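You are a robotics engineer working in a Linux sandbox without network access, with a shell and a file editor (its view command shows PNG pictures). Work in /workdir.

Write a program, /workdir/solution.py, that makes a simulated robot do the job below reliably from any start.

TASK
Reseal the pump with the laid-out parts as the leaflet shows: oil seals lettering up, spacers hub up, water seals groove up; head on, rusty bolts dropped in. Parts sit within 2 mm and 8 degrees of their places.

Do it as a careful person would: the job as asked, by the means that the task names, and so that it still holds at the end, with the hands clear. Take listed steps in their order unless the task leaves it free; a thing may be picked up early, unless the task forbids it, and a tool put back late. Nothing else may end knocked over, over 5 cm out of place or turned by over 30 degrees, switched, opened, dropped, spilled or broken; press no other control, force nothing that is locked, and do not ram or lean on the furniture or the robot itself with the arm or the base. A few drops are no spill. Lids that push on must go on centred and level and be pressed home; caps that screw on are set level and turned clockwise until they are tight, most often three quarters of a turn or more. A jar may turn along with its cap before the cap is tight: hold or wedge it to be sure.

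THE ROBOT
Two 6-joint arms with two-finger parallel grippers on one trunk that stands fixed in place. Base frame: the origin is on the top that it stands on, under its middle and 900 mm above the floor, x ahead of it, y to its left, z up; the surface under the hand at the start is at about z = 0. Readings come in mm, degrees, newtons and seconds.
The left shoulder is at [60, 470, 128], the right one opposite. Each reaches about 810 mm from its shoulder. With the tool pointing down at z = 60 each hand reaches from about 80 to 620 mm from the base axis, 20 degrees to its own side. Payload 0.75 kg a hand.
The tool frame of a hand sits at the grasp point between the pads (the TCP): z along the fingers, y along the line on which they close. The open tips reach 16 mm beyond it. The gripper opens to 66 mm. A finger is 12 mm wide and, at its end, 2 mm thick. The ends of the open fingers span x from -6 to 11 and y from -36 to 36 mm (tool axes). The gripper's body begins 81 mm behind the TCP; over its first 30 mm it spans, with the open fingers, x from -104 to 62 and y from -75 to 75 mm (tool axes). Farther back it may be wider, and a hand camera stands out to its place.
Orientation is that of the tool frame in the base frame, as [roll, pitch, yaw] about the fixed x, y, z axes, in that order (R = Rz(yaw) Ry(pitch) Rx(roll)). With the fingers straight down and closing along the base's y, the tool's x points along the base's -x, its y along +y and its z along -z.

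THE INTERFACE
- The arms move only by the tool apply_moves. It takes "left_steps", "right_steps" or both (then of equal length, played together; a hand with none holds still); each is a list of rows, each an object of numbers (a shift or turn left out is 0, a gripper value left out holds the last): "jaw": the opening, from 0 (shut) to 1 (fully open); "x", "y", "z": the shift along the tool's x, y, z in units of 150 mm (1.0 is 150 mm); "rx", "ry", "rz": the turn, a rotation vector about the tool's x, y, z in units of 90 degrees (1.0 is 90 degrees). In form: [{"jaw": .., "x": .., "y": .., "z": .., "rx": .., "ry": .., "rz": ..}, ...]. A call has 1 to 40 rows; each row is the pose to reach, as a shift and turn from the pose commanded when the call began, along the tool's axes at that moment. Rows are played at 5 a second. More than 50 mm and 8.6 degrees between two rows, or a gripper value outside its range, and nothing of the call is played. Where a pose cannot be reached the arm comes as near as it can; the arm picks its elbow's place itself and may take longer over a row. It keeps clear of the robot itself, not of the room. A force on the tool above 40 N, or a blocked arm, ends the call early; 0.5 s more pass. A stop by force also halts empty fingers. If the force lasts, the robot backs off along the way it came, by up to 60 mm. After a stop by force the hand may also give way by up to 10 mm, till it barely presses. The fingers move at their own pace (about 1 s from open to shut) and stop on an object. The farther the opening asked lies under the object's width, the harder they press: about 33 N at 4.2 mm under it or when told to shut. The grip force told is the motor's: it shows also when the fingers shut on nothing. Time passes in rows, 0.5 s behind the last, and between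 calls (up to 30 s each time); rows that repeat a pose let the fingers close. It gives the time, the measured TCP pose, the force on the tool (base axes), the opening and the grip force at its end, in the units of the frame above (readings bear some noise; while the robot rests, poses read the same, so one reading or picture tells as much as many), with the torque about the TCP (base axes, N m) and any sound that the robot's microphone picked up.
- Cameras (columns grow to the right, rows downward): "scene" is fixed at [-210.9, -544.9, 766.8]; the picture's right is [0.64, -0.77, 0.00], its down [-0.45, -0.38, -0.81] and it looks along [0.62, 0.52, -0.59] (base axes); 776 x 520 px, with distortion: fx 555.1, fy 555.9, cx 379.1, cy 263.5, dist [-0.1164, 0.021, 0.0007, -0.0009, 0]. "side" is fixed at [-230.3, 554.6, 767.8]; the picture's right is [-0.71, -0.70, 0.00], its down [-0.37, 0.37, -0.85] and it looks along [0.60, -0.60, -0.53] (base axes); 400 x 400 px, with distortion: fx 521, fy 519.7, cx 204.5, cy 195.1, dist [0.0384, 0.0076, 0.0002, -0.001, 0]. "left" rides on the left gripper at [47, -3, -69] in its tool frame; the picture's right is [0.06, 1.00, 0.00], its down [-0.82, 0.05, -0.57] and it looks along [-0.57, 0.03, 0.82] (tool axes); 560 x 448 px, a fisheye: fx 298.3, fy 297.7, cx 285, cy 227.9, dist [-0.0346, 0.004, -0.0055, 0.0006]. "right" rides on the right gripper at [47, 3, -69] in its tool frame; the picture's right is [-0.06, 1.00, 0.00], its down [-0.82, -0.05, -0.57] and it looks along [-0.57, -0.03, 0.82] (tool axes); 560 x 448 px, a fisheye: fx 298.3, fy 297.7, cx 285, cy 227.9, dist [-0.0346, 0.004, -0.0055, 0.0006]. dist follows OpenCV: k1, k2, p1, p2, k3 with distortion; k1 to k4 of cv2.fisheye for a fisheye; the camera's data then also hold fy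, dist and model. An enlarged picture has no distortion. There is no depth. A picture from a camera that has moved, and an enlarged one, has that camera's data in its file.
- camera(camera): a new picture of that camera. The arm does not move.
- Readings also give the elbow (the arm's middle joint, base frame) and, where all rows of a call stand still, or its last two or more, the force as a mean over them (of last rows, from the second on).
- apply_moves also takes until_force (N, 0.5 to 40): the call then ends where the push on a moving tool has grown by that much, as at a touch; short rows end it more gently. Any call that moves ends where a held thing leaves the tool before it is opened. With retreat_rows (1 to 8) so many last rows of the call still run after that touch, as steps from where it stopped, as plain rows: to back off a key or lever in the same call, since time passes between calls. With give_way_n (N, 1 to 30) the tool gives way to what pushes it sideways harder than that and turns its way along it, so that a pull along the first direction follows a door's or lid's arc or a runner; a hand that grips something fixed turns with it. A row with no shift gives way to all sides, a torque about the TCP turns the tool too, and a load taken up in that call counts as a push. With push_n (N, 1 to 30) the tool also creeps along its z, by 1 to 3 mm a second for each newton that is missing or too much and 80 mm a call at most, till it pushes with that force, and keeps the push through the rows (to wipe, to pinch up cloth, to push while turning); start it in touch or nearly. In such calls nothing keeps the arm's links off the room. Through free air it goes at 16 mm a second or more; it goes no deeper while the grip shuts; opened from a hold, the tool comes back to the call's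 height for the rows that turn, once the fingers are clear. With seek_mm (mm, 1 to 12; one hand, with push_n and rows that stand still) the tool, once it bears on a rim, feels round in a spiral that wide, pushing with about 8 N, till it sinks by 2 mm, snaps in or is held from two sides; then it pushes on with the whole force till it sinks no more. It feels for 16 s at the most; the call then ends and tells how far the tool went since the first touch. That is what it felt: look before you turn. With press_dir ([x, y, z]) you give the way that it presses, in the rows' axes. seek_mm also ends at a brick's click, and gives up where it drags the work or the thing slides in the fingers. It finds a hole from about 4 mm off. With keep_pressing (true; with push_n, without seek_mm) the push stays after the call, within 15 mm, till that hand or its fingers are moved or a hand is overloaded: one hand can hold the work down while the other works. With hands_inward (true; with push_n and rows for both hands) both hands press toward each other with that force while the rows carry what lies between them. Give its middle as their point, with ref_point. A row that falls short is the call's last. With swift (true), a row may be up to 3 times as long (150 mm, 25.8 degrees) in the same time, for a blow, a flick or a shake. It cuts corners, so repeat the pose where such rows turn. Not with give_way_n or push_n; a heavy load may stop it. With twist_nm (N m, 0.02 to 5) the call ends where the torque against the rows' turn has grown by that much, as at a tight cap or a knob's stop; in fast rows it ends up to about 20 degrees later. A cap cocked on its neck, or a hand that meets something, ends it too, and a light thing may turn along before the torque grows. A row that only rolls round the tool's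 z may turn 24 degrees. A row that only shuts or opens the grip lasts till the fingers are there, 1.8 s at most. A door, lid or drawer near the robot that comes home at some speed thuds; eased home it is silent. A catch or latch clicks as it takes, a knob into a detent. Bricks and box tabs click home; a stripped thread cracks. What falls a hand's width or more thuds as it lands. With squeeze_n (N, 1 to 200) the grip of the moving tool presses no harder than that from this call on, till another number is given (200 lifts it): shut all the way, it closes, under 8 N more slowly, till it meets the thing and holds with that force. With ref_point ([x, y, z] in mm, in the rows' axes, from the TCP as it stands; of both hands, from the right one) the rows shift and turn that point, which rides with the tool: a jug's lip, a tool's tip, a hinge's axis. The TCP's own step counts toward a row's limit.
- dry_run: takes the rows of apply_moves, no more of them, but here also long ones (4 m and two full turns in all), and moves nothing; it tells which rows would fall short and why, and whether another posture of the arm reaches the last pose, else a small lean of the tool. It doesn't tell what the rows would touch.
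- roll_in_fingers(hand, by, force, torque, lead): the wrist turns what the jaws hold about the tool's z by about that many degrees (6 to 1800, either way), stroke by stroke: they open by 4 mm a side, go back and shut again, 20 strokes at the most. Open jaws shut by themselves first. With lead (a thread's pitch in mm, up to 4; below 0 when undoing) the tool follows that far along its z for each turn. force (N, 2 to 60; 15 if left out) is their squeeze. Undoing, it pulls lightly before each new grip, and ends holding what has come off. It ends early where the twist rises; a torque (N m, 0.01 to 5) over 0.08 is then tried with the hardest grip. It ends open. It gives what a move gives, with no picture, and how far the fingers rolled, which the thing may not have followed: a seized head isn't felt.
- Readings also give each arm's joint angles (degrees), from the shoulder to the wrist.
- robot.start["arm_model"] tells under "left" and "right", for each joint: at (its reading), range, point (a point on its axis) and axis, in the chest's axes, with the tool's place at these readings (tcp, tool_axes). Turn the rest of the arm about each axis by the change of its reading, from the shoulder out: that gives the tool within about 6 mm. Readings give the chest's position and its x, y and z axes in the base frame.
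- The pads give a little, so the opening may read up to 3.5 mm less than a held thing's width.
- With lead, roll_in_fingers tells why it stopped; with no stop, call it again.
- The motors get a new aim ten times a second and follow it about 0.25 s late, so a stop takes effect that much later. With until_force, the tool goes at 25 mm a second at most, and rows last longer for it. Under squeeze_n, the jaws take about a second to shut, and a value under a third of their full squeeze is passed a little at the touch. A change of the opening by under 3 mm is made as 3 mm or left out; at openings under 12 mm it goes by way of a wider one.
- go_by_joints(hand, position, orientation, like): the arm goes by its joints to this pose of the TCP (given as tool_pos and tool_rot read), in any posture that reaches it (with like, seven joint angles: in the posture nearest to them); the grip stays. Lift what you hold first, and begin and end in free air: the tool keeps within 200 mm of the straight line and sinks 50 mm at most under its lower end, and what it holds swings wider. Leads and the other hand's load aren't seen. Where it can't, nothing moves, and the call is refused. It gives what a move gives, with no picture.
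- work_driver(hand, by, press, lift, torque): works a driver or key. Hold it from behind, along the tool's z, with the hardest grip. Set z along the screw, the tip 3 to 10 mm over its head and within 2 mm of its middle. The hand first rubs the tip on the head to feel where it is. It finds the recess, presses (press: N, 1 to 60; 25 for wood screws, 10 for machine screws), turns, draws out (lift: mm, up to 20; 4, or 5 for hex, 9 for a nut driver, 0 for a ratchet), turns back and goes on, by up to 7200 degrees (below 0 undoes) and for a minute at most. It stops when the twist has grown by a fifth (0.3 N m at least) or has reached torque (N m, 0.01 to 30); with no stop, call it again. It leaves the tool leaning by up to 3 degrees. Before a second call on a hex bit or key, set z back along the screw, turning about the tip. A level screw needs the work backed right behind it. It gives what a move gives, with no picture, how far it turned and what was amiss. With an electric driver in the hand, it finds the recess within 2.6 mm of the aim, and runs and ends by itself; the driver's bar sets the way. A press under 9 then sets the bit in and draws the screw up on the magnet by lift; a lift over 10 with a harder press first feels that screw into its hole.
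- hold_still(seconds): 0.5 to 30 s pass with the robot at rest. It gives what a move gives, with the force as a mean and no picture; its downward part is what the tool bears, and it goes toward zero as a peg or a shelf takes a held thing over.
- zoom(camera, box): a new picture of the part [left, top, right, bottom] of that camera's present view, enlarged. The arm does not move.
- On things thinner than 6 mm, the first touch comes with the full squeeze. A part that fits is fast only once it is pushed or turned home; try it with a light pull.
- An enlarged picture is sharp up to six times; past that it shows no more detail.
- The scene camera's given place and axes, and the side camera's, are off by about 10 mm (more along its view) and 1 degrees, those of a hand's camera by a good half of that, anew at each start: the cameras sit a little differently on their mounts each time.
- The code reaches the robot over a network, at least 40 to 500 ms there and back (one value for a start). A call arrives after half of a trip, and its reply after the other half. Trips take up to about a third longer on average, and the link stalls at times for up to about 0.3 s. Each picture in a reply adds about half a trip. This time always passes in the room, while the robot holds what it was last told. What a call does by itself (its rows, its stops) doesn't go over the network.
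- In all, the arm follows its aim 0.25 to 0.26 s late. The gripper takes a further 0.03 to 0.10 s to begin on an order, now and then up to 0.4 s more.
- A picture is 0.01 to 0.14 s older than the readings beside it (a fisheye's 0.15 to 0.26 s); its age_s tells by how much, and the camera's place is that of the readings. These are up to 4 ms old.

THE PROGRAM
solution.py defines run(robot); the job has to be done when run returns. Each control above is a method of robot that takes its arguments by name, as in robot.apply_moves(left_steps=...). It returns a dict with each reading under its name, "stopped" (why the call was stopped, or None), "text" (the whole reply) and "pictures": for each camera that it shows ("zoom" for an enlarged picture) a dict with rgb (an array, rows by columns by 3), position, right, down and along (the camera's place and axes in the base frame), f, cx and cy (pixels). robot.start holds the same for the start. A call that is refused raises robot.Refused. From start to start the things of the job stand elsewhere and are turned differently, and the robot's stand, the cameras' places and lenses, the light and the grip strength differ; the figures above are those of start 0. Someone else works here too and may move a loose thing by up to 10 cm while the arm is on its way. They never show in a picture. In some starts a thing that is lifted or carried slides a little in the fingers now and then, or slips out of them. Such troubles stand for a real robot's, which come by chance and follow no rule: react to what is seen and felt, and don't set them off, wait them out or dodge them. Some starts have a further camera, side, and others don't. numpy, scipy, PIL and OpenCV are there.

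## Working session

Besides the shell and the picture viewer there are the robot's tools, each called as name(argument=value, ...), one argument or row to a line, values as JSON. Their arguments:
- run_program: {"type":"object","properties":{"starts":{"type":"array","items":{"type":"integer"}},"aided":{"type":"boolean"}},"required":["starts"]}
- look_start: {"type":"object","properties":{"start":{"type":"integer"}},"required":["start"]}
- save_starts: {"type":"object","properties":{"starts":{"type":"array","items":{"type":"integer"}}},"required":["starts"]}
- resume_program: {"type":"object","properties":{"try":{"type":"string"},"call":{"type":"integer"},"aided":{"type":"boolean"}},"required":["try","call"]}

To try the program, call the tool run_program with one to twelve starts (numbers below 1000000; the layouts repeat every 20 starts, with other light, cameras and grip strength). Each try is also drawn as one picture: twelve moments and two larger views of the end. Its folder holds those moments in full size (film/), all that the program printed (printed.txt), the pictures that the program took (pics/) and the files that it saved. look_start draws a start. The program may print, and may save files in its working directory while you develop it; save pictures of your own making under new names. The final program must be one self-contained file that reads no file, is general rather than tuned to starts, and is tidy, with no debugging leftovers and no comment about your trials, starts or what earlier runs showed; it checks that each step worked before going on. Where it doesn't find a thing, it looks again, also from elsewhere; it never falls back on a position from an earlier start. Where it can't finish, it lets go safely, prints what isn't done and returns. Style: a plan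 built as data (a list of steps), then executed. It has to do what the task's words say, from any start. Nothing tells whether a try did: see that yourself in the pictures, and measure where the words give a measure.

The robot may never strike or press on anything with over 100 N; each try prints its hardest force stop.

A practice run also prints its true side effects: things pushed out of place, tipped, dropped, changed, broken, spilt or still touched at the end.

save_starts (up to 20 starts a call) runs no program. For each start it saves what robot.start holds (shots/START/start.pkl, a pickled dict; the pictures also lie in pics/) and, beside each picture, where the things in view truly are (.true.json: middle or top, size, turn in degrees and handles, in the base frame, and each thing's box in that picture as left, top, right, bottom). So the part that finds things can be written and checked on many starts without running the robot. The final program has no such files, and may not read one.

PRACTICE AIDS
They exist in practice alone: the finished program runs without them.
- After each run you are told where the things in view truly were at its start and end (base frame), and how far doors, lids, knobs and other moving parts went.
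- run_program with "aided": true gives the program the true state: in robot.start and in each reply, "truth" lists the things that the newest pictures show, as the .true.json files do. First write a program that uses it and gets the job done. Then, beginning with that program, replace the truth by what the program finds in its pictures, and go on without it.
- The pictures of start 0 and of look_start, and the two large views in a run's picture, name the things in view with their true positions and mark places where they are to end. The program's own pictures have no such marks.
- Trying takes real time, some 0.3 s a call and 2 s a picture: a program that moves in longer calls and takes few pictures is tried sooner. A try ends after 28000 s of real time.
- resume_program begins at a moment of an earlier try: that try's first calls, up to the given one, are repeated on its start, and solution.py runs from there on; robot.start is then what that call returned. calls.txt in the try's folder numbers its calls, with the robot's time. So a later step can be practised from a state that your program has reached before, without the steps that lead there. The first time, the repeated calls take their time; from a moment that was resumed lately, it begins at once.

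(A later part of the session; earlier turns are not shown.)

```bash
cd /workdir; cat dev/src/b_edges.py dev/src/c_parts.py dev/src/d_map.py
```

```text
# ---------------------------------------------------------------- fitting outlines to pictures

class Outline:
    """Points of a thing's edges, with tangents, outward directions and expected contrast.

    contrast is 1 where the inside is darker, -1 where it is lighter, 0 where either may be.
    """

    def __init__(self, points, tangents, outward, visible=True, contrast=0, group=0):
        count = len(points)
        self.points = np.asarray(points, float)
        self.tangents = np.broadcast_to(tangents, (count, 3))
        self.outward = np.broadcast_to(outward, (count, 3))
        self.visible = np.broadcast_to(visible, count)
        self.contrast = np.broadcast_to(contrast, count)
        self.group = np.broadcast_to(group, count)

    @staticmethod
    def join(parts, pose=None):
        whole = Outline(*(np.concatenate([getattr(p, name) for p in parts]) for name in (
            "points", "tangents", "outward", "visible", "contrast", "group")))
        if pose is not None:
            whole.points = pose(whole.points)
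            whole.tangents, whole.outward = whole.tangents @ pose.rot.T, whole.outward @ pose.rot.T
        return whole

    def in_picture(self, picture):
        """Pixels of the points and the outward normals there."""
        uv = picture.project(self.points)
        along = unit(picture.project(self.points + 0.1 * self.tangents) - uv)
        normal = along[:, ::-1] * [1, -1]
        out = picture.project(self.points + 0.1 * self.outward) - uv
        return uv, normal * np.where(np.sum(normal * out, 1) < 0, -1, 1)[:, None]


def spokes(count):
    angle = np.arange(count) * 2 * math.pi / count
    return np.c_[np.cos(angle), np.sin(angle), np.zeros(count)]


def circle(centre, radius, count, hole=False, **options):
    """A level circle; for a hole, its outside is toward the centre."""
    out = spokes(count)
    return Outline(centre + radius * out, out[:, [1, 0, 2]] * [-1, 1, 0], -out if hole else out, **options)


def segment(a, b, outward, count, **options):
    a, b = np.asarray(a, float), np.asarray(b, float)
    return Outline(a + ((np.arange(count) + 0.5) / count)[:, None] * (b - a), unit(b - a), outward, **options)


def at_level(points, eye, z):
    """Where the lines of sight to these points cross a level."""
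    return eye + (points - eye) * ((z - eye[2]) / (points[..., 2] - eye[2]))[..., None]


def edge_channels(picture):
    """Brightness on a scale that evens out shade, and yellowness."""
    if not hasattr(picture, "channels"):
        rgb = cv2.GaussianBlur(picture.rgb.astype(np.float32), (0, 0), 0.8)
        green, blue = rgb[..., 1], rgb[..., 2]
        picture.channels = np.dstack([rgb.mean(2), (green - blue) / (green + blue + 25)])
    return picture.channels


def edge_profiles(picture, outline, reach, yellow):
    """How well an edge fits at each whole offset along each point's normal."""
    uv, normal = outline.in_picture(picture)
    offsets = np.arange(-reach - 3, reach + 4)
    tangent = normal[:, ::-1] * [1, -1]
    grid = uv[:, None] + offsets[:, None] * normal[:, None]
    values = np.mean([picture.sample(edge_channels(picture), grid + k * tangent[:, None])
                      for k in (-3, -1.5, 0, 1.5, 3)], 0)
    slope = values[:, 3:-1] - values[:, 1:-3] + 0.5 * (values[:, 4:] - values[:, :-4])
    level = ndimage.maximum_filter1d(values[..., 0], 15, axis=1)[:, 2:-2] + 12
    light = slope[..., 0] / level
    contrast = outline.contrast[:, None]
    strength = np.where(contrast == 0, np.abs(light), light * contrast)
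    if yellow:
        strength = np.hypot(np.maximum(strength, 0), yellow * slope[..., 1])
    return uv, normal, strength, outline.visible & picture.shows(uv, 5)


def edge_points(picture, outline, reach, yellow, least):
    """The picture's edges nearest to an outline: pixels, normals and weights."""
    uv, normal, strength, usable = edge_profiles(picture, outline, reach, yellow)
    inner = strength[:, 1:-1]
    peak = (inner >= strength[:, :-2]) & (inner > strength[:, 2:]) & (inner > least)
    offsets = np.arange(-reach, reach + 1)
    merit = peak * np.sqrt(np.abs(inner)) * np.exp(-0.5 * (offsets / (0.7 * reach)) ** 2)
    rows, best = np.arange(len(uv)), merit.argmax(1)
    a, b, c = (strength[rows, best + k] for k in range(3))
    offset = offsets[best] + np.clip(0.5 * (a - c) / np.minimum(a - 2 * b + c, -1e-9), -0.5, 0.5)
    weight = usable * peak[rows, best] * np.minimum(1, np.abs(b) / (3 * least))
    return uv + offset[:, None] * normal, normal, weight, usable


class Fit:
    """The pose near a rough one that lays an outline on the pictures' edges, and the share found there.

    spread tells how far three shifts and three turns, along the given axes, may be off.
    """

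    def __init__(self, pictures, outline, rough, spread, axes=np.eye(3), reaches=(14, 8, 5, 3), yellow=0.0,
                 least=0.05):
        def placed(values):
            return Pose(rough.p + axes @ values[:3], turn(axes @ values[3:]) @ rough.rot)

        def misses(values):
            move = placed(values) @ placed(origin).inv()
            uv = np.concatenate([p.project(move(o.points)) for p, o in zip(pictures, outlines)])
            return np.sum((uv - target) * normal, 1)

        x, spread = np.zeros(6), np.array(spread, float)
        for reach in reaches:
            origin = x
            outlines = [outline(placed(x), p) for p in pictures]
            found = [edge_points(p, o, reach, yellow, least) for p, o in zip(pictures, outlines)]
            target, normal, weight, usable = (np.concatenate(v) for v in zip(*found))
            base = misses(x)
            slopes = np.array([(misses(x + 0.01 * d) - base) * 100 for d in np.eye(6)]).T
            for scale in np.geomspace(reach / 2, max(0.6, reach / 6), 6):
                miss = base + slopes @ (x - origin)
                w = weight / (1 + (miss / scale) ** 2) ** 2 / 4
                information = slopes.T @ (w[:, None] * slopes) + np.diag(spread ** -2)
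                x = x - np.linalg.solve(information, slopes.T @ (w * miss) + x / spread ** 2)
        self.pose = placed(x)
        self.hit, self.usable = weight * (np.abs(base + slopes @ (x - origin)) < 2), usable
        self.group = np.concatenate([o.group for o in outlines])
        self.deviation = np.sqrt(np.diag(np.linalg.inv(information)))
        self.share = self.hit.sum() / max(usable.sum(), 10)

    def share_of(self, group):
        mine = self.group == group
        return self.hit[mine].sum() / max(self.usable[mine].sum(), 3)

    def evidence(self, group):
        """Points of a group that were found, less those that should show and don't."""
        mine = self.group == group
        return 2 * self.hit[mine].sum() - self.usable[mine].sum()


def gradients(picture, step):
    """Shade-free brightness and yellowness gradients of the picture shrunk by a whole factor."""
    cache = picture.__dict__.setdefault("gradients", {})
    if step not in cache:
        small = cv2.GaussianBlur(edge_channels(picture), (0, 0), 0.6 * step)[::step, ::step].copy()
        small[..., 0] = np.log(small[..., 0] + 12)
        cache[step] = [cv2.Sobel(small, cv2.CV_32F, 1 - k, k) / 4 for k in (0, 1)]
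    return cache[step]


def shift_scores(picture, outline, reach, step, yellow=0.0, cap=0.15):
    """How well an outline fits when shifted over a square of pixels; also the shifts."""
    uv, normal = outline.in_picture(picture)
    count = math.ceil(reach / step)
    border = 2 * count + 1
    gx, gy = (np.pad(g, ((border, border), (border, border), (0, 0))) for g in gradients(picture, step))
    total = np.zeros((2 * count + 1, 2 * count + 1), np.float32)
    used = np.flatnonzero(outline.visible & picture.shows(uv, -reach))
    for k in used:
        u, v = np.round(uv[k] / step).astype(int) + border
        window = np.s_[v - count:v + count + 1, u - count:u + count + 1]
        (nx, ny), contrast = normal[k], outline.contrast[k]
        across = nx * gx[window] + ny * gy[window]
        along = np.abs(nx * gy[window] - ny * gx[window])
        value = (across[..., 0] * contrast if contrast else np.abs(across[..., 0])) - along[..., 0]
        if yellow:
            value = value + yellow * (np.abs(across[..., 1]) - along[..., 1])
        total += np.clip(value / cap, -0.5, 1)
    return total / max(len(used), 10), np.arange(-count, count + 1) * step


def best_match(picture, outline, roughs, reach, step, **options):
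    """Of some rough poses, each shifted level by up to reach mm, the one that suits best; also its score."""
    matches = []
    for rough in roughs:
        scale = picture.focal[0] / norm(rough.p - picture.camera.p)
        scores, shifts = shift_scores(picture, outline(rough, picture), reach * scale, step, **options)
        row, column = np.unravel_index(scores.argmax(), scores.shape)
        moved = picture.on_level(picture.project(rough.p) + [shifts[column], shifts[row]], rough.p[2])
        matches.append((Pose(moved, rough.rot), float(scores.max())))
    return max(matches, key=lambda match: match[1])
# ---------------------------------------------------------------- the parts' shapes

PLUNGER_RADIUS = 6.0
PLUNGERS = vec((0, -30, 14.5), (0, 0, 21.5), (0, 30, 18))
HOLES = vec((22, -54, 0), (22, 54, 0), (-22, -54, 0), (-22, 54, 0), (-22, 0, 0))
HOLE_RADIUS = 3.0
BOSS_HEIGHT = 24.0
PLATE_HEIGHT = 5.0
BOLT_LENGTH = 37.0  # from the middle of its head

# Rings as stacked tubes: the outer wall and the bore, each from (radius, z) up to (radius, z).
TUBES = {
    "oil seal": vec([[(10.0, 0.1), (10.0, 4.55)], [(6.0, 0.0), (5.92, 4.35)]]),
    "water seal": vec([[(9.8, 0.0), (10.5, 5.3)], [(6.3, 0.0), (5.96, 4.8)]]),
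    "spacer": vec([[(12.9, 0.1), (12.95, 2.9)], [(6.5, 0.0), (6.65, 2.7)]],
                  [[(9.25, 2.95), (9.2, 8.1)], [(7.85, 2.95), (7.92, 8.1)]]),
}
GROOVE = vec((9.58, 5.3), (7.42, 5.2))


def radial(points):
    return np.hypot(points[..., 0], points[..., 1])


def hidden_by(tubes, points, eye):
    """Which points are hidden from an eye above by upright tubes round the origin."""
    hidden = np.zeros(len(points), bool)
    for foot, top in tubes.transpose(0, 2, 1, 3):
        for (outer, z), (inner, _) in np.linspace(foot, top, 9):
            r = radial(at_level(points, eye, z))
            hidden |= (z > points[:, 2] + 0.6) & (r < outer - 0.05) & (r > inner + 0.05)
    return hidden


def ring_outline(shape, pose, picture, feet=True, plunger=None, count=48):
    """A ring's rims; group 0 is its contour, 1 its bore's contour, 2 the creases, 3 the groove.

    A dark ring's foot is lost in its own shadow where it lies on something. A plunger, given by its
    top, hides what lies behind it.
    """
    eye, tubes = pose.inv()(picture.camera.p), TUBES[shape]
    dark = 0 if shape == "spacer" else 1
    facing = spokes(count) @ eye
    parts = []
    for level, tube in enumerate(tubes):
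        for hole, wall in enumerate(tube):
            flare = (wall[1, 0] - wall[0, 0]) / (wall[1, 1] - wall[0, 1])
            wall_seen = (facing > wall[0, 0] + flare * eye[2]) != hole
            for top, (radius, z) in enumerate(wall):
                rim = circle(z * UP, radius, count, hole)
                contour = (wall_seen != top) & (level == 0)
                rim.visible = (wall_seen | (top == 1)) & ~hidden_by(tubes, rim.points, eye)
                if dark:
                    rim.visible &= contour & (feet or top == 1)
                rim.contrast, rim.group = contour * dark, np.where(contour, hole, 2)
                parts.append(rim)
    if shape == "water seal":
        parts += [circle(z * UP, radius, count, hole, contrast=1, group=3) for hole, (radius, z) in enumerate(GROOVE)]
    whole = Outline.join(parts, pose)
    if plunger is not None:
        for z in plunger[2] - np.arange(0, 22, 1.5):
            behind = radial(at_level(whole.points, picture.camera.p, z) - plunger) < PLUNGER_RADIUS + 0.7
            whole.visible = whole.visible & ~(behind & (z > whole.points[:, 2] - 1.5))
    return whole


def tube_flanks(radius, foot, top, eye, count, **options):
    """The two straight sides of an upright cylinder round the origin."""
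    toward = unit(eye * [1, 1, 0])
    near = min(radius / max(radial(eye), 1e-6), 1.0)
    sides = [near * toward + k * math.sqrt(1 - near ** 2) * np.cross(UP, toward) for k in (1, -1)]
    return [segment(radius * s + foot * UP, radius * s + top * UP, s, count, visible=near < 0.8, **options)
            for s in sides]


def tube_end(radius, z, way, eye, count, **options):
    """The part of a cylinder's end, facing up (way 1) or down, that lies on its contour."""
    rim = circle(z * UP, radius, count, **options)
    rim.visible = (spokes(count) @ eye > radius) != (way * (eye[2] - z) > 0)
    return rim


def bolt_outline(pose, picture):
    """A bolt's contour; group 0 is its shank, 1 its head, 2 its tip."""
    eye = pose.inv()(picture.camera.p)
    shank = (tube_flanks(3.0, -14, -4, eye, 8, contrast=1) + tube_flanks(2.8, 1 - BOLT_LENGTH, -14, eye, 16, contrast=1)
             + [tube_end(2.55, 0.2 - BOLT_LENGTH, -1, eye, 24, contrast=1, group=2)])
    head = tube_flanks(5.0, -2.8, 2.5, eye, 6, contrast=1, group=1)
    ends = [tube_end(4.7, 2.95, 1, eye, 32, contrast=1, group=1), tube_end(4.95, -3, -1, eye, 32, contrast=1, group=1)]
    for part in shank:
        part.visible = part.visible & (radial(at_level(part.points, eye, -3)) > (5.5 if eye[2] > -3 else 0))
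    ends[1].visible &= np.abs(ends[1].points @ np.cross(UP, unit(eye * [1, 1, 0]))) > 3.4
    return Outline.join(shank + head + ends, pose)


def plunger_outline(pose, picture, length=10.0):
    """The face, the chamfer's foot and the flanks of a plunger."""
    eye = pose.inv()(picture.camera.p)
    parts = [circle(0 * UP, 5.2, 36), circle(-0.8 * UP, PLUNGER_RADIUS, 36, group=1)]
    if length > 2:
        parts += tube_flanks(PLUNGER_RADIUS, -length, -1, eye, 10, group=2)
    return Outline.join(parts, pose)


def pump_outline(pose, picture):
    """The pump's bolt holes (groups 0 to 4) and the faces of its plungers."""
    return Outline.join([circle(hole, HOLE_RADIUS, 24, contrast=1, group=k) for k, hole in enumerate(HOLES)]
                        + [circle(top, 5.2, 24, group=5) for top in PLUNGERS], pose)


def behind_head(points, eye):
    """Which points of the head its towers and its pipe hide from an eye above."""
    hidden = np.zeros(len(points), bool)
    for z, radius in zip(range(6, 60, 3), [16] * 5 + [13] * 9 + [11] * 4):
        crossed = at_level(points, eye, z)
        solid = np.min([radial(crossed - (0, y, 0)) for y in (-30, 0, 30)], 0) < radius
        solid |= (np.abs(crossed[:, 1]) < 67) & (np.hypot(crossed[:, 0], z - 38) < 11)
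        if z <= BOSS_HEIGHT:
            solid |= np.min([radial(crossed - hole) for hole in HOLES], 0) < 6.3
        hidden |= solid & (z > points[:, 2] + 0.5)
    return hidden


def head_outline(pose, picture):
    """The holes of the head's bosses (groups 0 to 4), the bosses' rims (5) and its plate's contour (6)."""
    eye = pose.inv()(picture.camera.p)
    parts = [circle(hole + BOSS_HEIGHT * UP, 3.3, 24, contrast=1, group=k) for k, hole in enumerate(HOLES)]
    parts += [circle(hole + BOSS_HEIGHT * UP, 5.8, 24, group=5) for hole in HOLES]
    for out, reach, half in ((EX, 29, 60), (-EX, 29, 60), (EY, 66, 23), (-EY, 66, 23)):
        middle = reach * out + (0 if eye @ out > reach else PLATE_HEIGHT) * UP
        along = half * np.cross(UP, out)
        parts.append(segment(middle - along, middle + along, out, int(half / 1.5), group=6))
    whole = Outline.join(parts)
    whole.visible = ~behind_head(whole.points, eye)
    return Outline.join([whole], pose)
# ---------------------------------------------------------------- the map of the bench

def peaks(score, least, apart):
    """Indices of the local maxima of a score, the best first."""
    tops = np.argwhere((score == ndimage.maximum_filter(score, 5)) & (score > least))
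    kept = []
    for top in tops[np.argsort(-score[tuple(tops.T)])][:400]:
        if all(norm(top - other) > apart for other in kept):
            kept.append(top)
    return kept


def shifted_image(image, offset):
    """The image's values at each pixel plus an offset (row, column)."""
    move = np.float32([[1, 0, -offset[1]], [0, 1, -offset[0]]])
    return cv2.warpAffine(image, move, image.shape[::-1], borderMode=cv2.BORDER_REPLICATE)


def round_about(image, radius, rank):
    """Of 16 values on a circle round each pixel, the one of this rank."""
    values = np.array([shifted_image(image, radius * spoke) for spoke in spokes(16)])
    return np.partition(values, rank, axis=0)[rank]


def box_kernel(half_length, half_width, yaw, reach):
    x, y = np.mgrid[-reach:reach + 1, -reach:reach + 1]
    along, across = (np.dstack([x, y]) @ rot_z(yaw)[:2, :2]).transpose(2, 0, 1)
    return np.float32(np.clip(half_length + 0.5 - np.abs(along), 0, 1) * np.clip(half_width + 0.5 - np.abs(across), 0, 1))


class Map:
    """The bench top from above, a pixel a millimetre, as the median of hand-camera pictures."""

    LOW, HIGH = vec(90, -400), vec(680, 480)

    def __init__(self, pictures, z=3.0, low=LOW, high=HIGH):
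        self.low = np.floor(low)
        x, y = np.mgrid[self.low[0]:high[0], self.low[1]:high[1]]
        grid = np.dstack([x, y, np.full_like(x, z)])
        layers = np.full((len(pictures),) + x.shape + (3,), np.inf, np.float16)
        self.views = np.zeros(x.shape, int)
        for layer, picture in zip(layers, pictures):
            uv, sight = picture.project(grid), grid - picture.camera.p
            seen = (picture.shows(uv) & (unit(sight)[..., 2] < -0.6)
                    & (picture.sample(picture.arm.open_view, uv) > 0))
            if seen.sum() > 500:
                values = np.log(picture.sample(picture.rgb, uv)[seen] + 8.0)
                layer[seen] = values - np.median(values, 0)
                self.views += seen
        layers.sort(0)
        middle = [np.take_along_axis(layers, k[None, ..., None], 0)[0].astype(np.float32)
                  for k in (np.maximum(self.views - 1, 0) // 2, self.views // 2)]
        self.colour = np.nan_to_num(np.mean(middle, 0), posinf=0)
        self.dark = -self.colour.mean(2)
        self.yellow = cv2.GaussianBlur(self.colour[..., 1] - self.colour[..., 2], (0, 0), 1)

    def place(self, index):
        return np.r_[self.low + index, 0]

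    def rings(self, image, wall, outside, least):
        score = round_about(image, wall, 3) - round_about(image, outside, 9)
        return [(self.place(i), score[tuple(i)]) for i in peaks(score, least, 14)]

    def seals(self):
        """Places and scores of what may be seals, the likeliest first."""
        return self.rings(cv2.GaussianBlur(self.dark, (0, 0), 0.8), 8.2, 13.5, 0.3)

    def spacers(self):
        return self.rings(self.yellow, 10.0, 17.0, 0.08)

    def bolts(self):
        """Middles, scores and headings (either way) of short, dark, rusty bars."""
        dark = cv2.GaussianBlur(self.dark, (0, 0), 1.0)
        rust = cv2.GaussianBlur(self.colour[..., 0] - self.colour[..., 2], (0, 0), 1.0)
        best, way = np.zeros_like(dark), np.zeros_like(dark)
        for yaw in range(0, 180, 6):
            along, across = rot_z(yaw).T[:2]
            ridge = dark - np.maximum(shifted_image(dark, 8 * across), shifted_image(dark, -8 * across))
            line = np.sort([shifted_image(ridge, s * along) for s in np.linspace(-16, 16, 9)], 0)[:6].mean(0)
            beyond = np.maximum(*(np.minimum(shifted_image(ridge, 25 * s), shifted_image(ridge, 31 * s))
                                  for s in (along, -along)))
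            red = np.mean([shifted_image(rust, s * along) for s in np.linspace(-16, 16, 9)], 0)
            score = (line - 0.7 * np.maximum(beyond, 0)) * np.clip(red / 0.12, 0, 1)
            way[score > best] = yaw
            best = np.maximum(best, score)
        return [(self.place(i), best[tuple(i)], way[tuple(i)]) for i in peaks(best, 0.25, 18)]

    def rectangle(self, image, length, width, yaws):
        """Middle, heading and score of the rectangle that stands out most from what is round it."""
        small, best = cv2.resize(image, None, fx=0.5, fy=0.5, interpolation=cv2.INTER_AREA), (None, 0, 0)
        reach = int(math.hypot(length, width) / 4) + 8
        for yaw in yaws:
            inner, outer = (box_kernel(length / 4 + k, width / 4 + k, yaw, reach) for k in (0, 5))
            score = cv2.filter2D(small, -1, inner / inner.sum() - (outer - inner) / (outer - inner).sum(),
                                 borderType=cv2.BORDER_CONSTANT)
            top = np.unravel_index(score.argmax(), score.shape)
            if score[top] > best[2]:
                best = (self.place(2 * np.array(top) + 0.5), yaw, float(score[top]))
        return best

    def head(self):
        return self.rectangle(np.clip(self.yellow, 0, 0.3) / 0.3, 58, 132, range(-90, 90, 3))

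    def pump(self):
        return self.rectangle(np.clip(self.dark - 0.25, 0, 0.4) / 0.4, 130, 190, range(-30, 31, 3))

    def taken(self):
        """Where something other than the bare top shows; stains have no sharp edges."""
        smooth, window = cv2.GaussianBlur(self.colour, (0, 0), 1.0), np.ones((5, 5))
        edges = (cv2.dilate(smooth, window) - cv2.erode(smooth, window)).max(2) > 0.3
        odd = (np.ptp(smooth, axis=2) > 0.25) | (self.dark > 0.8) | (self.dark < -0.38) | (self.views == 0)
        solid = ndimage.binary_propagation(edges, mask=edges | odd)
        solid = ndimage.binary_fill_holes(ndimage.binary_closing(solid, iterations=2, border_value=1))
        return ndimage.binary_opening(ndimage.binary_erosion(solid, border_value=1), border_value=1)
```

```bash
cd /workdir; cat dev/src/e_see.py dev/src/f_bench.py dev/src/g_stock.py
```

```text
# ---------------------------------------------------------------- seeing the parts from close by

LEVEL = np.eye(3)
FIXED = 0.01


def shape_of(kind):
    return "spacer" if kind.endswith("spacer") else kind


def lying_bolt(middle, way):
    """The pose of a bolt on the bench whose head lies toward a heading from its middle."""
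    rot = rot_z(way) @ rot_y(87)
    return Pose(middle + 17 * rot[:, 2], rot)


def middle_of(kind, pose):
    return pose({"bolt": -17, "head": 24}.get(kind, 3) * UP)


def see_ring(picture, shape, rough, reach):
    """A ring that lies on the bench."""
    yellow = float(shape == "spacer")
    start, _ = best_match(picture, partial(ring_outline, shape), [rough], reach, 3, yellow=yellow)
    fits = [Fit([picture], partial(ring_outline, shape, feet=False), start, (2, 2, 2, tilt, tilt, FIXED),
                reaches=reaches, yellow=yellow) for tilt, reaches in ((1, (14, 8, 5, 3)), (8, (18, 14, 10, 8, 5, 3)))]
    return fits[int(fits[1].share > fits[0].share + 0.06)]


def face_shades(picture, pose, radii, z):
    """Logarithms of the brightness on circles round a ring's axis: radius by angle."""
    points = pose(np.multiply.outer(radii, spokes(216)) + z * UP)
    return np.log(picture.sample(cv2.GaussianBlur(picture.gray(), (0, 0), 1.1), picture.project(points)) + 3)


def groove_depth(picture, pose):
    """How much darker the middle of a seal's face is than its inner lip."""
    lip, middle = (face_shades(picture, pose, radii, 4.9).mean(0) for radii in ((6.6, 6.9), (8.2, 8.5, 8.8)))
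    return float(np.median(lip - middle))


def lettering(picture, pose):
    """How strongly the eight lettered panels of an oil seal show on a ring's face."""
    shade = face_shades(picture, pose, np.linspace(7.7, 8.9, 5), 4.5).mean(0)
    ripple = np.clip(shade - ndimage.median_filter(shade, 31, mode="wrap"), -0.5, 0.5)
    return float(abs(np.fft.rfft(ripple)[8])) * 2 / len(ripple)


def see_seal(picture, rough, reach):
    """The fit and the kind of a dark ring on the bench; a plain washer has no kind."""
    water = see_ring(picture, "water seal", rough, reach)
    if water.share_of(3) > 0.7 and groove_depth(picture, water.pose) > 0.3:
        return water, "water seal"
    oil = see_ring(picture, "oil seal", rough, reach)
    return oil, "oil seal" if lettering(picture, oil.pose) > 0.1 else None


def brassiness(pictures, place):
    """How yellow a spacer is beside the bench top, over the views that are free of glare."""
    radii, values = np.arange(7, 23, 0.7), []
    for picture in pictures:
        uv = picture.project(place + 3 * UP + np.multiply.outer(radii, spokes(48)))
        if (25 < angle_between(picture.camera.p - place, UP) < 70 and picture.shows(uv).all()
                and picture.sample(picture.arm.open_view, uv).all()):
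            rgb = picture.sample(picture.rgb.astype(np.float32), uv)
            yellow = np.log((rgb[..., 1] + 4) / (rgb[..., 2] + 4))
            yellow = (yellow - np.median(yellow[radii > 17]))[radii < 13.5]
            brass = (yellow > 0.2) & (rgb[radii < 13.5].max(2) < 250)
            if brass.mean() > 0.4:
                values.append(np.median(yellow[brass]))
    return float(np.mean(values)) if values else math.nan


def see_bolt(picture, rough, reach):
    way, middle = heading(rough.rot[:, 2]), middle_of("bolt", rough)
    roughs = [lying_bolt(middle, way + back + d) for back in (0, 180) for d in range(-9, 10, 3)]
    start, _ = best_match(picture, bolt_outline, roughs, reach, 4)
    return Fit([picture], bolt_outline, start, (2, 2, 1.2, 1.5, 1.5, 5))


def see_head(picture, rough, reach, turns=range(-6, 7, 2)):
    """The head on the bench; its fifth boss tells which way round it lies."""
    start, _ = best_match(picture, head_outline, [Pose(rough.p, rot_z(d) @ rough.rot) for d in turns], reach, 2, yellow=1)
    fits = [Fit([picture], head_outline, Pose(start.p, rot_z(back) @ start.rot), (3, 3, 2, 0.3, 0.3, 3),
                reaches=(8, 6, 4, 3), yellow=1, least=0.04) for back in (0, 180)]
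    return max(fits, key=lambda fit: fit.evidence(4))


def see_pump(pictures, rough, reach):
    roughs = [Pose(rough.p, rot_z(d) @ rough.rot) for d in range(-4, 5, 2)]
    start, _ = best_match(pictures[-1], pump_outline, roughs, reach, 2)
    return Fit(pictures, pump_outline, start, (3, 3, 3, 0.2, 0.2, 2), reaches=(10, 8, 6, 4, 3), least=0.03)


def see_held_ring(picture, shape, hold):
    """A ring between the fingers: it can slide along them and swivel about the line on which they close."""
    return Fit([picture], partial(ring_outline, shape), picture.tool @ hold, (1.5, 0.6, 1.2, 1.5, 6, FIXED),
               picture.tool.rot, (24, 18, 14, 10, 8, 5, 3), float(shape == "spacer"))


def see_plunger(picture, pump, index, floor):
    """The top of a plunger, which can slide up and down; rings hide it up to a level above the pump's top."""
    def outline(pose, picture):
        return plunger_outline(pose, picture, min(10.0, pose.p[2] - pump.p[2] - floor))

    roughs = [Pose(pump(np.r_[PLUNGERS[index, :2], z]), LEVEL) for z in np.arange(13.5, 22.6, 0.75)]
    start, _ = best_match(picture, outline, roughs, 1.0, 2)
    return Fit([picture], outline, start, (0.7, 0.7, 1.5, FIXED, FIXED, FIXED), reaches=(8, 6, 4, 3), least=0.03)


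def see_threaded_ring(picture, shape, top, seat):
    """A ring on a plunger: level at any height down to its seat, or hanging askew from the plunger's top."""
    outline, yellow = partial(ring_outline, shape, plunger=top), float(shape == "spacer")
    level = [Pose(np.r_[top[:2], z], LEVEL) for z in np.arange(seat - 1, top[2] + 1, 0.7)]
    askew = [Pose(top + 0.7 * low - (1 + 0.07 * tilt) * UP, turn(np.cross(UP, low) * tilt))
             for tilt in (7, 14, 21, 28, 35) for low in spokes(16)]
    starts = [best_match(picture, outline, roughs, reach, 2, yellow=yellow)[0] for roughs, reach in ((level, 0.6), (askew, 2.5))]
    fits = [Fit([picture], outline, start, (0.8, 0.8, 3, 6, 6, FIXED), reaches=(12, 10, 8, 6, 4, 3), yellow=yellow)
            for start in starts]
    return fits[int(fits[1].share > fits[0].share + 0.03)]
# ---------------------------------------------------------------- what stands on the bench

PUMP_HEIGHT = 81.0
PUMP_BOXES = [(-66, 66, -97, 97, 14), (-45, 45, -68, 68, 82), (-8, 8, -38, 38, 103), (-50, 50, 68, 135, 100)]
HEAD_BOXES = [(-30, 30, -67, 67, 25), (-14, 14, -67, 67, 58)]


class Part:
    """A loose part: where it lies, or how a hand holds it."""

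    def __init__(self, kind, pose):
        self.kind, self.pose, self.hold, self.fitted = kind, pose, None, False

    @property
    def middle(self):
        return middle_of(self.kind, self.pose)


def disc(radius):
    return cv2.getStructuringElement(cv2.MORPH_ELLIPSE, (2 * radius + 1, 2 * radius + 1))


def finger_points(jaw):
    """Points on the fingers, in the tool's frame."""
    return np.array([TIP + (x * (6 + 0.15 * back), side * (jaw / 2 + out * min(2 + 0.5 * back, 38)), -back)
                     for back in (0, 4, 9, 16, 25, 36, 50, 65, 80) for x in (-1, -0.5, 0, 0.5, 1)
                     for side in (-1, 1) for out in (0, 1)])


BODY = np.array([(x, y, z) for x in np.linspace(-62, 62, 7) for y in np.linspace(-75, 75, 8) for z in (-81, -125)]
                + [(x, y, z) for x in (-104, -83) for y in (-30, -10, 10, 30) for z in (-81, -125)]
                + [(x, y, z) for x in (30, 50, 70) for y in (-22, 0, 22) for z in (-64, -90)]
                + [(45 * x, 45 * y, z) for x, y, _ in spokes(8) for z in (-160, -200)], float)


class Bench:
    """A map of heights: the pump, the parts and all else that the survey showed."""

    def __init__(self, chart, pump, parts):
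        self.low, self.pump, self.parts = chart.low, pump, parts
        self.clutter = np.zeros(chart.dark.shape, np.float32)
        known = cv2.dilate(np.uint8(self.heights() > 0), disc(3))
        brass = cv2.dilate(known, disc(25)) & cv2.dilate(np.uint8(chart.yellow > 0.08), disc(3))
        taken = cv2.morphologyEx(np.uint8(chart.taken()) & ~(known | brass), cv2.MORPH_OPEN, disc(1))
        broad = taken & cv2.dilate(cv2.morphologyEx(taken, cv2.MORPH_OPEN, disc(16)), disc(8))
        rim = np.ones_like(taken)
        rim[1:-35, 1:-1] = chart.views[1:-35, 1:-1] == 0
        self.clutter += np.maximum(7 * taken, 32 * broad)
        self.clutter[(rim & taken) > 0] = 100

    def draw_boxes(self, heights, pose, boxes, foot):
        for x0, x1, y0, y1, top in sorted(boxes, key=lambda box: box[4]):
            corners = pose([(x0, y0, 0), (x1, y0, 0), (x1, y1, 0), (x0, y1, 0)])[:, :2] - self.low
            cv2.fillConvexPoly(heights, np.int32(np.round(corners[:, ::-1])), float(foot + top))

    def heights(self, but=None):
        heights = self.clutter.copy()
        self.draw_boxes(heights, self.pump, PUMP_BOXES, 0)
        for part in self.parts:
            if part is but or part.hold is not None:
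                continue
            if part.kind == "head":
                self.draw_boxes(heights, part.pose, HEAD_BOXES, part.pose.p[2])
                continue
            ends = part.pose(np.outer((0, -34) if part.kind == "bolt" else (0, 0), UP))
            width, top = {"bolt": (9, 5), "spacer": (26, 8)}.get(shape_of(part.kind), (21, 5))
            layer = np.zeros_like(heights)
            cv2.line(layer, *np.int32(np.round(ends[:, 1::-1] - self.low[::-1])).tolist(), float(ends[0, 2] + top), width)
            heights = np.maximum(heights, layer)
        return heights

    def under(self, image, points):
        """A map's values under these points."""
        index = np.clip(np.round(points[..., :2] - self.low).astype(int), 0, np.array(image.shape) - 1)
        return image[index[..., 0], index[..., 1]]

    def room(self, but=None):
        """How far each spot lies from the nearest thing."""
        return ndimage.distance_transform_edt(self.heights(but) == 0)


class Clearance:
    """Judges poses of a hand against the heights on the bench."""

    def __init__(self, bench, jaw, but=None):
        self.under, self.heights = bench.under, bench.heights(but)
        self.near = cv2.dilate(self.heights, disc(3))
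        self.wide = cv2.dilate(self.heights, disc(10))
        self.fingers = finger_points(jaw)

    def cost(self, pose):
        """Grows as the fingers come near small things; infinite if the hand would strike something."""
        fingers, body = pose(self.fingers), pose(BODY)
        near = self.under(self.near, fingers)
        if (self.under(self.wide, body) > body[:, 2] - 5).any() or ((near > 12) & (near > fingers[:, 2])).any():
            return math.inf
        height = np.maximum(fingers[:, 2], 0.1)
        return 3.0 * (self.under(self.heights, fingers) > height).sum() + 0.7 * (near > height).sum()

    def passes(self, poses, load):
        """Whether the hand, and these points of its load, can swing through these poses."""
        points = np.concatenate([pose(np.r_[self.fingers, BODY, load]) for pose in poses])
        return bool((points[:, 2] > self.under(self.wide, points) + 12).all())

    def shows(self, camera, point):
        """Whether nothing stands between a camera and the neighbourhood of a point."""
        sight = point + np.linspace(0.1, 0.9, 25)[:, None] * (camera - point)
        return bool((self.under(self.wide, sight) < np.maximum(sight[:, 2], 15)).all())
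# ---------------------------------------------------------------- taking stock

NO_LOAD = np.zeros((0, 3))
SPACERS = ("scuffed spacer", "clean spacer", "clean spacer")


class Lost(Failed):
    """A part is not where it was thought to be."""


def cheapest(options):
    """Of tuples that begin with a cost, the one with the least finite cost, or None."""
    best = min(options, key=lambda option: option[0], default=(math.inf,))
    return best if best[0] < math.inf else None


class Workcell:
    """The two arms and what they know of the bench."""

    def __init__(self, robot):
        self.left, self.right = self.arms = [Arm(robot, hand) for hand in HANDS]
        self.parts, self.bench, self.pump, self.active = [], None, None, None
        self.level, self.surveys = 0.0, 0

    # -- moving about

    def use(self, arm):
        """Get the other arm out of the way."""
        if self.active not in (None, arm):
            park(self.active)
        self.active = arm

    def go(self, arm, goal, jaw=None, load=NO_LOAD, pace=35.0):
        """Travel to a true pose, as low as the things on the way allow."""
        self.use(arm)
        clearance = Clearance(self.bench, max(arm.jaw, jaw or 0))
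        for _ in range(3):
            for height in range(30, 250, 20):
                legs = arm.route(goal, height, pace)
                swing_over = arm.steps(legs[0][0], legs[1][0], 12, False)
                if clearance.passes([arm.true_pose(q) for q in swing_over], load):
                    break
            stopped = arm.follow(legs, jaw)
            if not stopped:
                return
            if "left the tool" in stopped:
                raise Lost("it slipped out of the fingers")
        raise Failed("the %s arm was stopped on its way" % arm.hand)

    def view(self, point, distance, arms=None, yaws=range(-180, 180, 15), slant=18.0):
        """Bring a hand camera to look at a point from about this slant; gives the arm."""
        clearance, options = Clearance(self.bench, OPEN), []
        for arm in arms or self.arms:
            for yaw in yaws:
                for lean in range(-40, 21, 10):
                    for aim in (TIP, TIP + 22 * EX):
                        sight = unit(aim - arm.mount.p)
                        pose = pose_at(point, arm.mount.p + distance * sight, attitude(yaw, lean))
                        cost = arm.strain(arm.joints(pose)) + 0.6 * abs(angle_between(pose.rot @ sight, -UP) - slant)
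                        if (cost < math.inf and clearance.passes([pose], NO_LOAD)
                                and clearance.shows(pose(arm.mount.p), point)):
                            far = np.abs(arm.joints(pose) - arm.q).max()
                            options.append((cost + 0.03 * far + 8 * (arm is not self.active), arm, pose))
        best = cheapest(options)
        if best is None:
            if distance > 260:
                raise Failed("no hand can get a view of %s" % np.round(point))
            return self.view(point, distance + 30, arms, yaws, slant)
        self.go(best[1], best[2], OPEN)
        return best[1]

    # -- the survey

    def survey(self):
        """Pictures of the whole bench; the first ones calibrate the arms, later ones come from elsewhere."""
        pictures = []
        if self.bench is None:
            for arm in self.arms:
                arm.take_command()
            self.active = self.left
        for arm in reversed(self.arms):
            self.use(arm)
            for pose in survey_poses(arm, self.surveys):
                if self.bench is None:
                    arm.travel(pose, 150)
                else:
                    while not Clearance(self.bench, OPEN).passes([pose], NO_LOAD):
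                        pose = pose.shifted(20 * UP)
                    if arm.margin(arm.joints(pose)) < 3:
                        continue
                    self.go(arm, pose, OPEN)
                pictures.append(arm.look())
        self.surveys += 1
        if self.bench is None:
            calibrate(self.arms, pictures)
        return pictures

    def take_stock(self):
        """Survey the bench and make out the parts that are new or have moved."""
        pictures = self.survey()
        chart = Map(pictures, self.level + 3)
        measured = self.pump is not None
        if not measured:
            middle, yaw, score = chart.pump()
            if score < 0.4:
                raise Lost("the pump was not found")
        pump = self.pump if measured else Pose(middle + PUMP_HEIGHT * UP, rot_z(yaw))
        before = [part for part in self.parts if not part.fitted]
        self.parts = [part for part in self.parts if part.fitted]
        for seen in self.candidates(chart, pump):
            same = [part for part in before if part.kind.endswith(seen.kind) and radial(part.middle - seen.middle) < 7]
            self.parts.append(same[0] if same else seen)
        self.name_spacers(pictures)
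        self.bench = Bench(chart, pump, self.parts)
        if not measured:
            self.measure_pump()
        self.name_seals()
        self.bench = Bench(chart, self.pump, self.parts)
        note("stock", [(p.kind, p.middle) for p in self.parts])

    def candidates(self, chart, pump):
        """What the map shows of loose parts, clear of the pump and the head."""
        def loose(spot):
            x, y, _ = pump.inv()(spot)
            return (abs(x) > 66 or not -97 < y < 140) and not any((np.abs(head.pose.inv()(spot))[:2] < (32, 68)).all()
                                                                  for head in heads)

        heads, table = [], self.level * UP
        middle, yaw, score = chart.head()
        if score > 0.45 and not self.count("head", fitted=True):
            heads.append(Part("head", Pose(middle + table, rot_z(yaw))))
        parts = list(heads)
        for kind, found, count in (("seal", chart.seals(), 9), ("spacer", chart.spacers(), 3), ("bolt", chart.bolts(), 5)):
            found = [spot for spot in found if loose(spot[0])]
            for spot in [spot for spot in found if spot[1] > 0.45 * found[0][1]][:count - self.count(kind, fitted=True)]:
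                place = spot[0] + table
                parts.append(Part(kind, lying_bolt(place + 4.1 * UP, spot[2]) if kind == "bolt" else Pose(place, LEVEL)))
        return parts

    def count(self, kind, fitted=None):
        return sum(part.kind.endswith(kind) and fitted in (None, part.fitted) for part in self.parts)

    def name_spacers(self, pictures):
        """Of the spacers without a name, the dullest is the scuffed one if that is missing."""
        names = list(SPACERS)
        for part in self.parts:
            if part.kind in names:
                names.remove(part.kind)
        nameless = [(brassiness(pictures, part.pose.p), part) for part in self.parts if part.kind == "spacer"]
        note("spacers", [(b, p.pose.p) for b, p in nameless])
        if len(set(names)) == 1 or (len(nameless) == len(names) and not any(math.isnan(b) for b, _ in nameless)):
            for name, (_, part) in zip(names, sorted(nameless, key=lambda pair: pair[0])):
                part.kind = name

    def name_seals(self):
        """Look at the dark rings from close by, the likeliest first, till six seals are known."""
        while self.count("oil seal") < 3 or self.count("water seal") < 3:
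            nameless = [part for part in self.parts if part.kind == "seal"]
            if not nameless:
                break
            part = max(nameless[:max(1, 6 - self.count(" seal"))], key=lambda part: part.pose.p[1])
            fit, kind = see_seal(self.view(part.middle, 125).zoom(part.middle, 22), part.pose, 6)
            note("inspect", kind, part.pose.p, fit.pose.p, angle_between(fit.pose.rot[:, 2], UP), fit.share)
            part.kind, part.pose = kind or "seal", fit.pose
            if kind is None:
                self.parts.remove(part)
        self.parts[:] = [part for part in self.parts if part.kind != "seal"]
        levels = [part.pose.p[2] for part in self.parts if part.kind.endswith("seal") and not part.fitted]
        if len(levels) > 3:
            self.level = float(np.median(levels))

    def measure_pump(self):
        pictures, pump = [], self.bench.pump
        for yaw, slant, reach in ((-90, 17, 24), (-45, 27, 5)):
            self.view(pump.p, 175, [self.left], [heading(pump.rot[:, 0]) + yaw], slant)
            pictures.append(self.left.zoom(pump(np.r_[HOLES, PLUNGERS]), reach + 5))
            fit = see_pump(pictures, pump, reach)
            pump = fit.pose
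            note("pump", pump.p, heading(pump.rot[:, 0]), fit.share, [fit.share_of(k) for k in range(6)])
        if fit.share < 0.45:
            raise Lost("the pump's holes and plungers were not made out")
        self.pump = self.bench.pump = pump
        self.plungers = pump(PLUNGERS)
```

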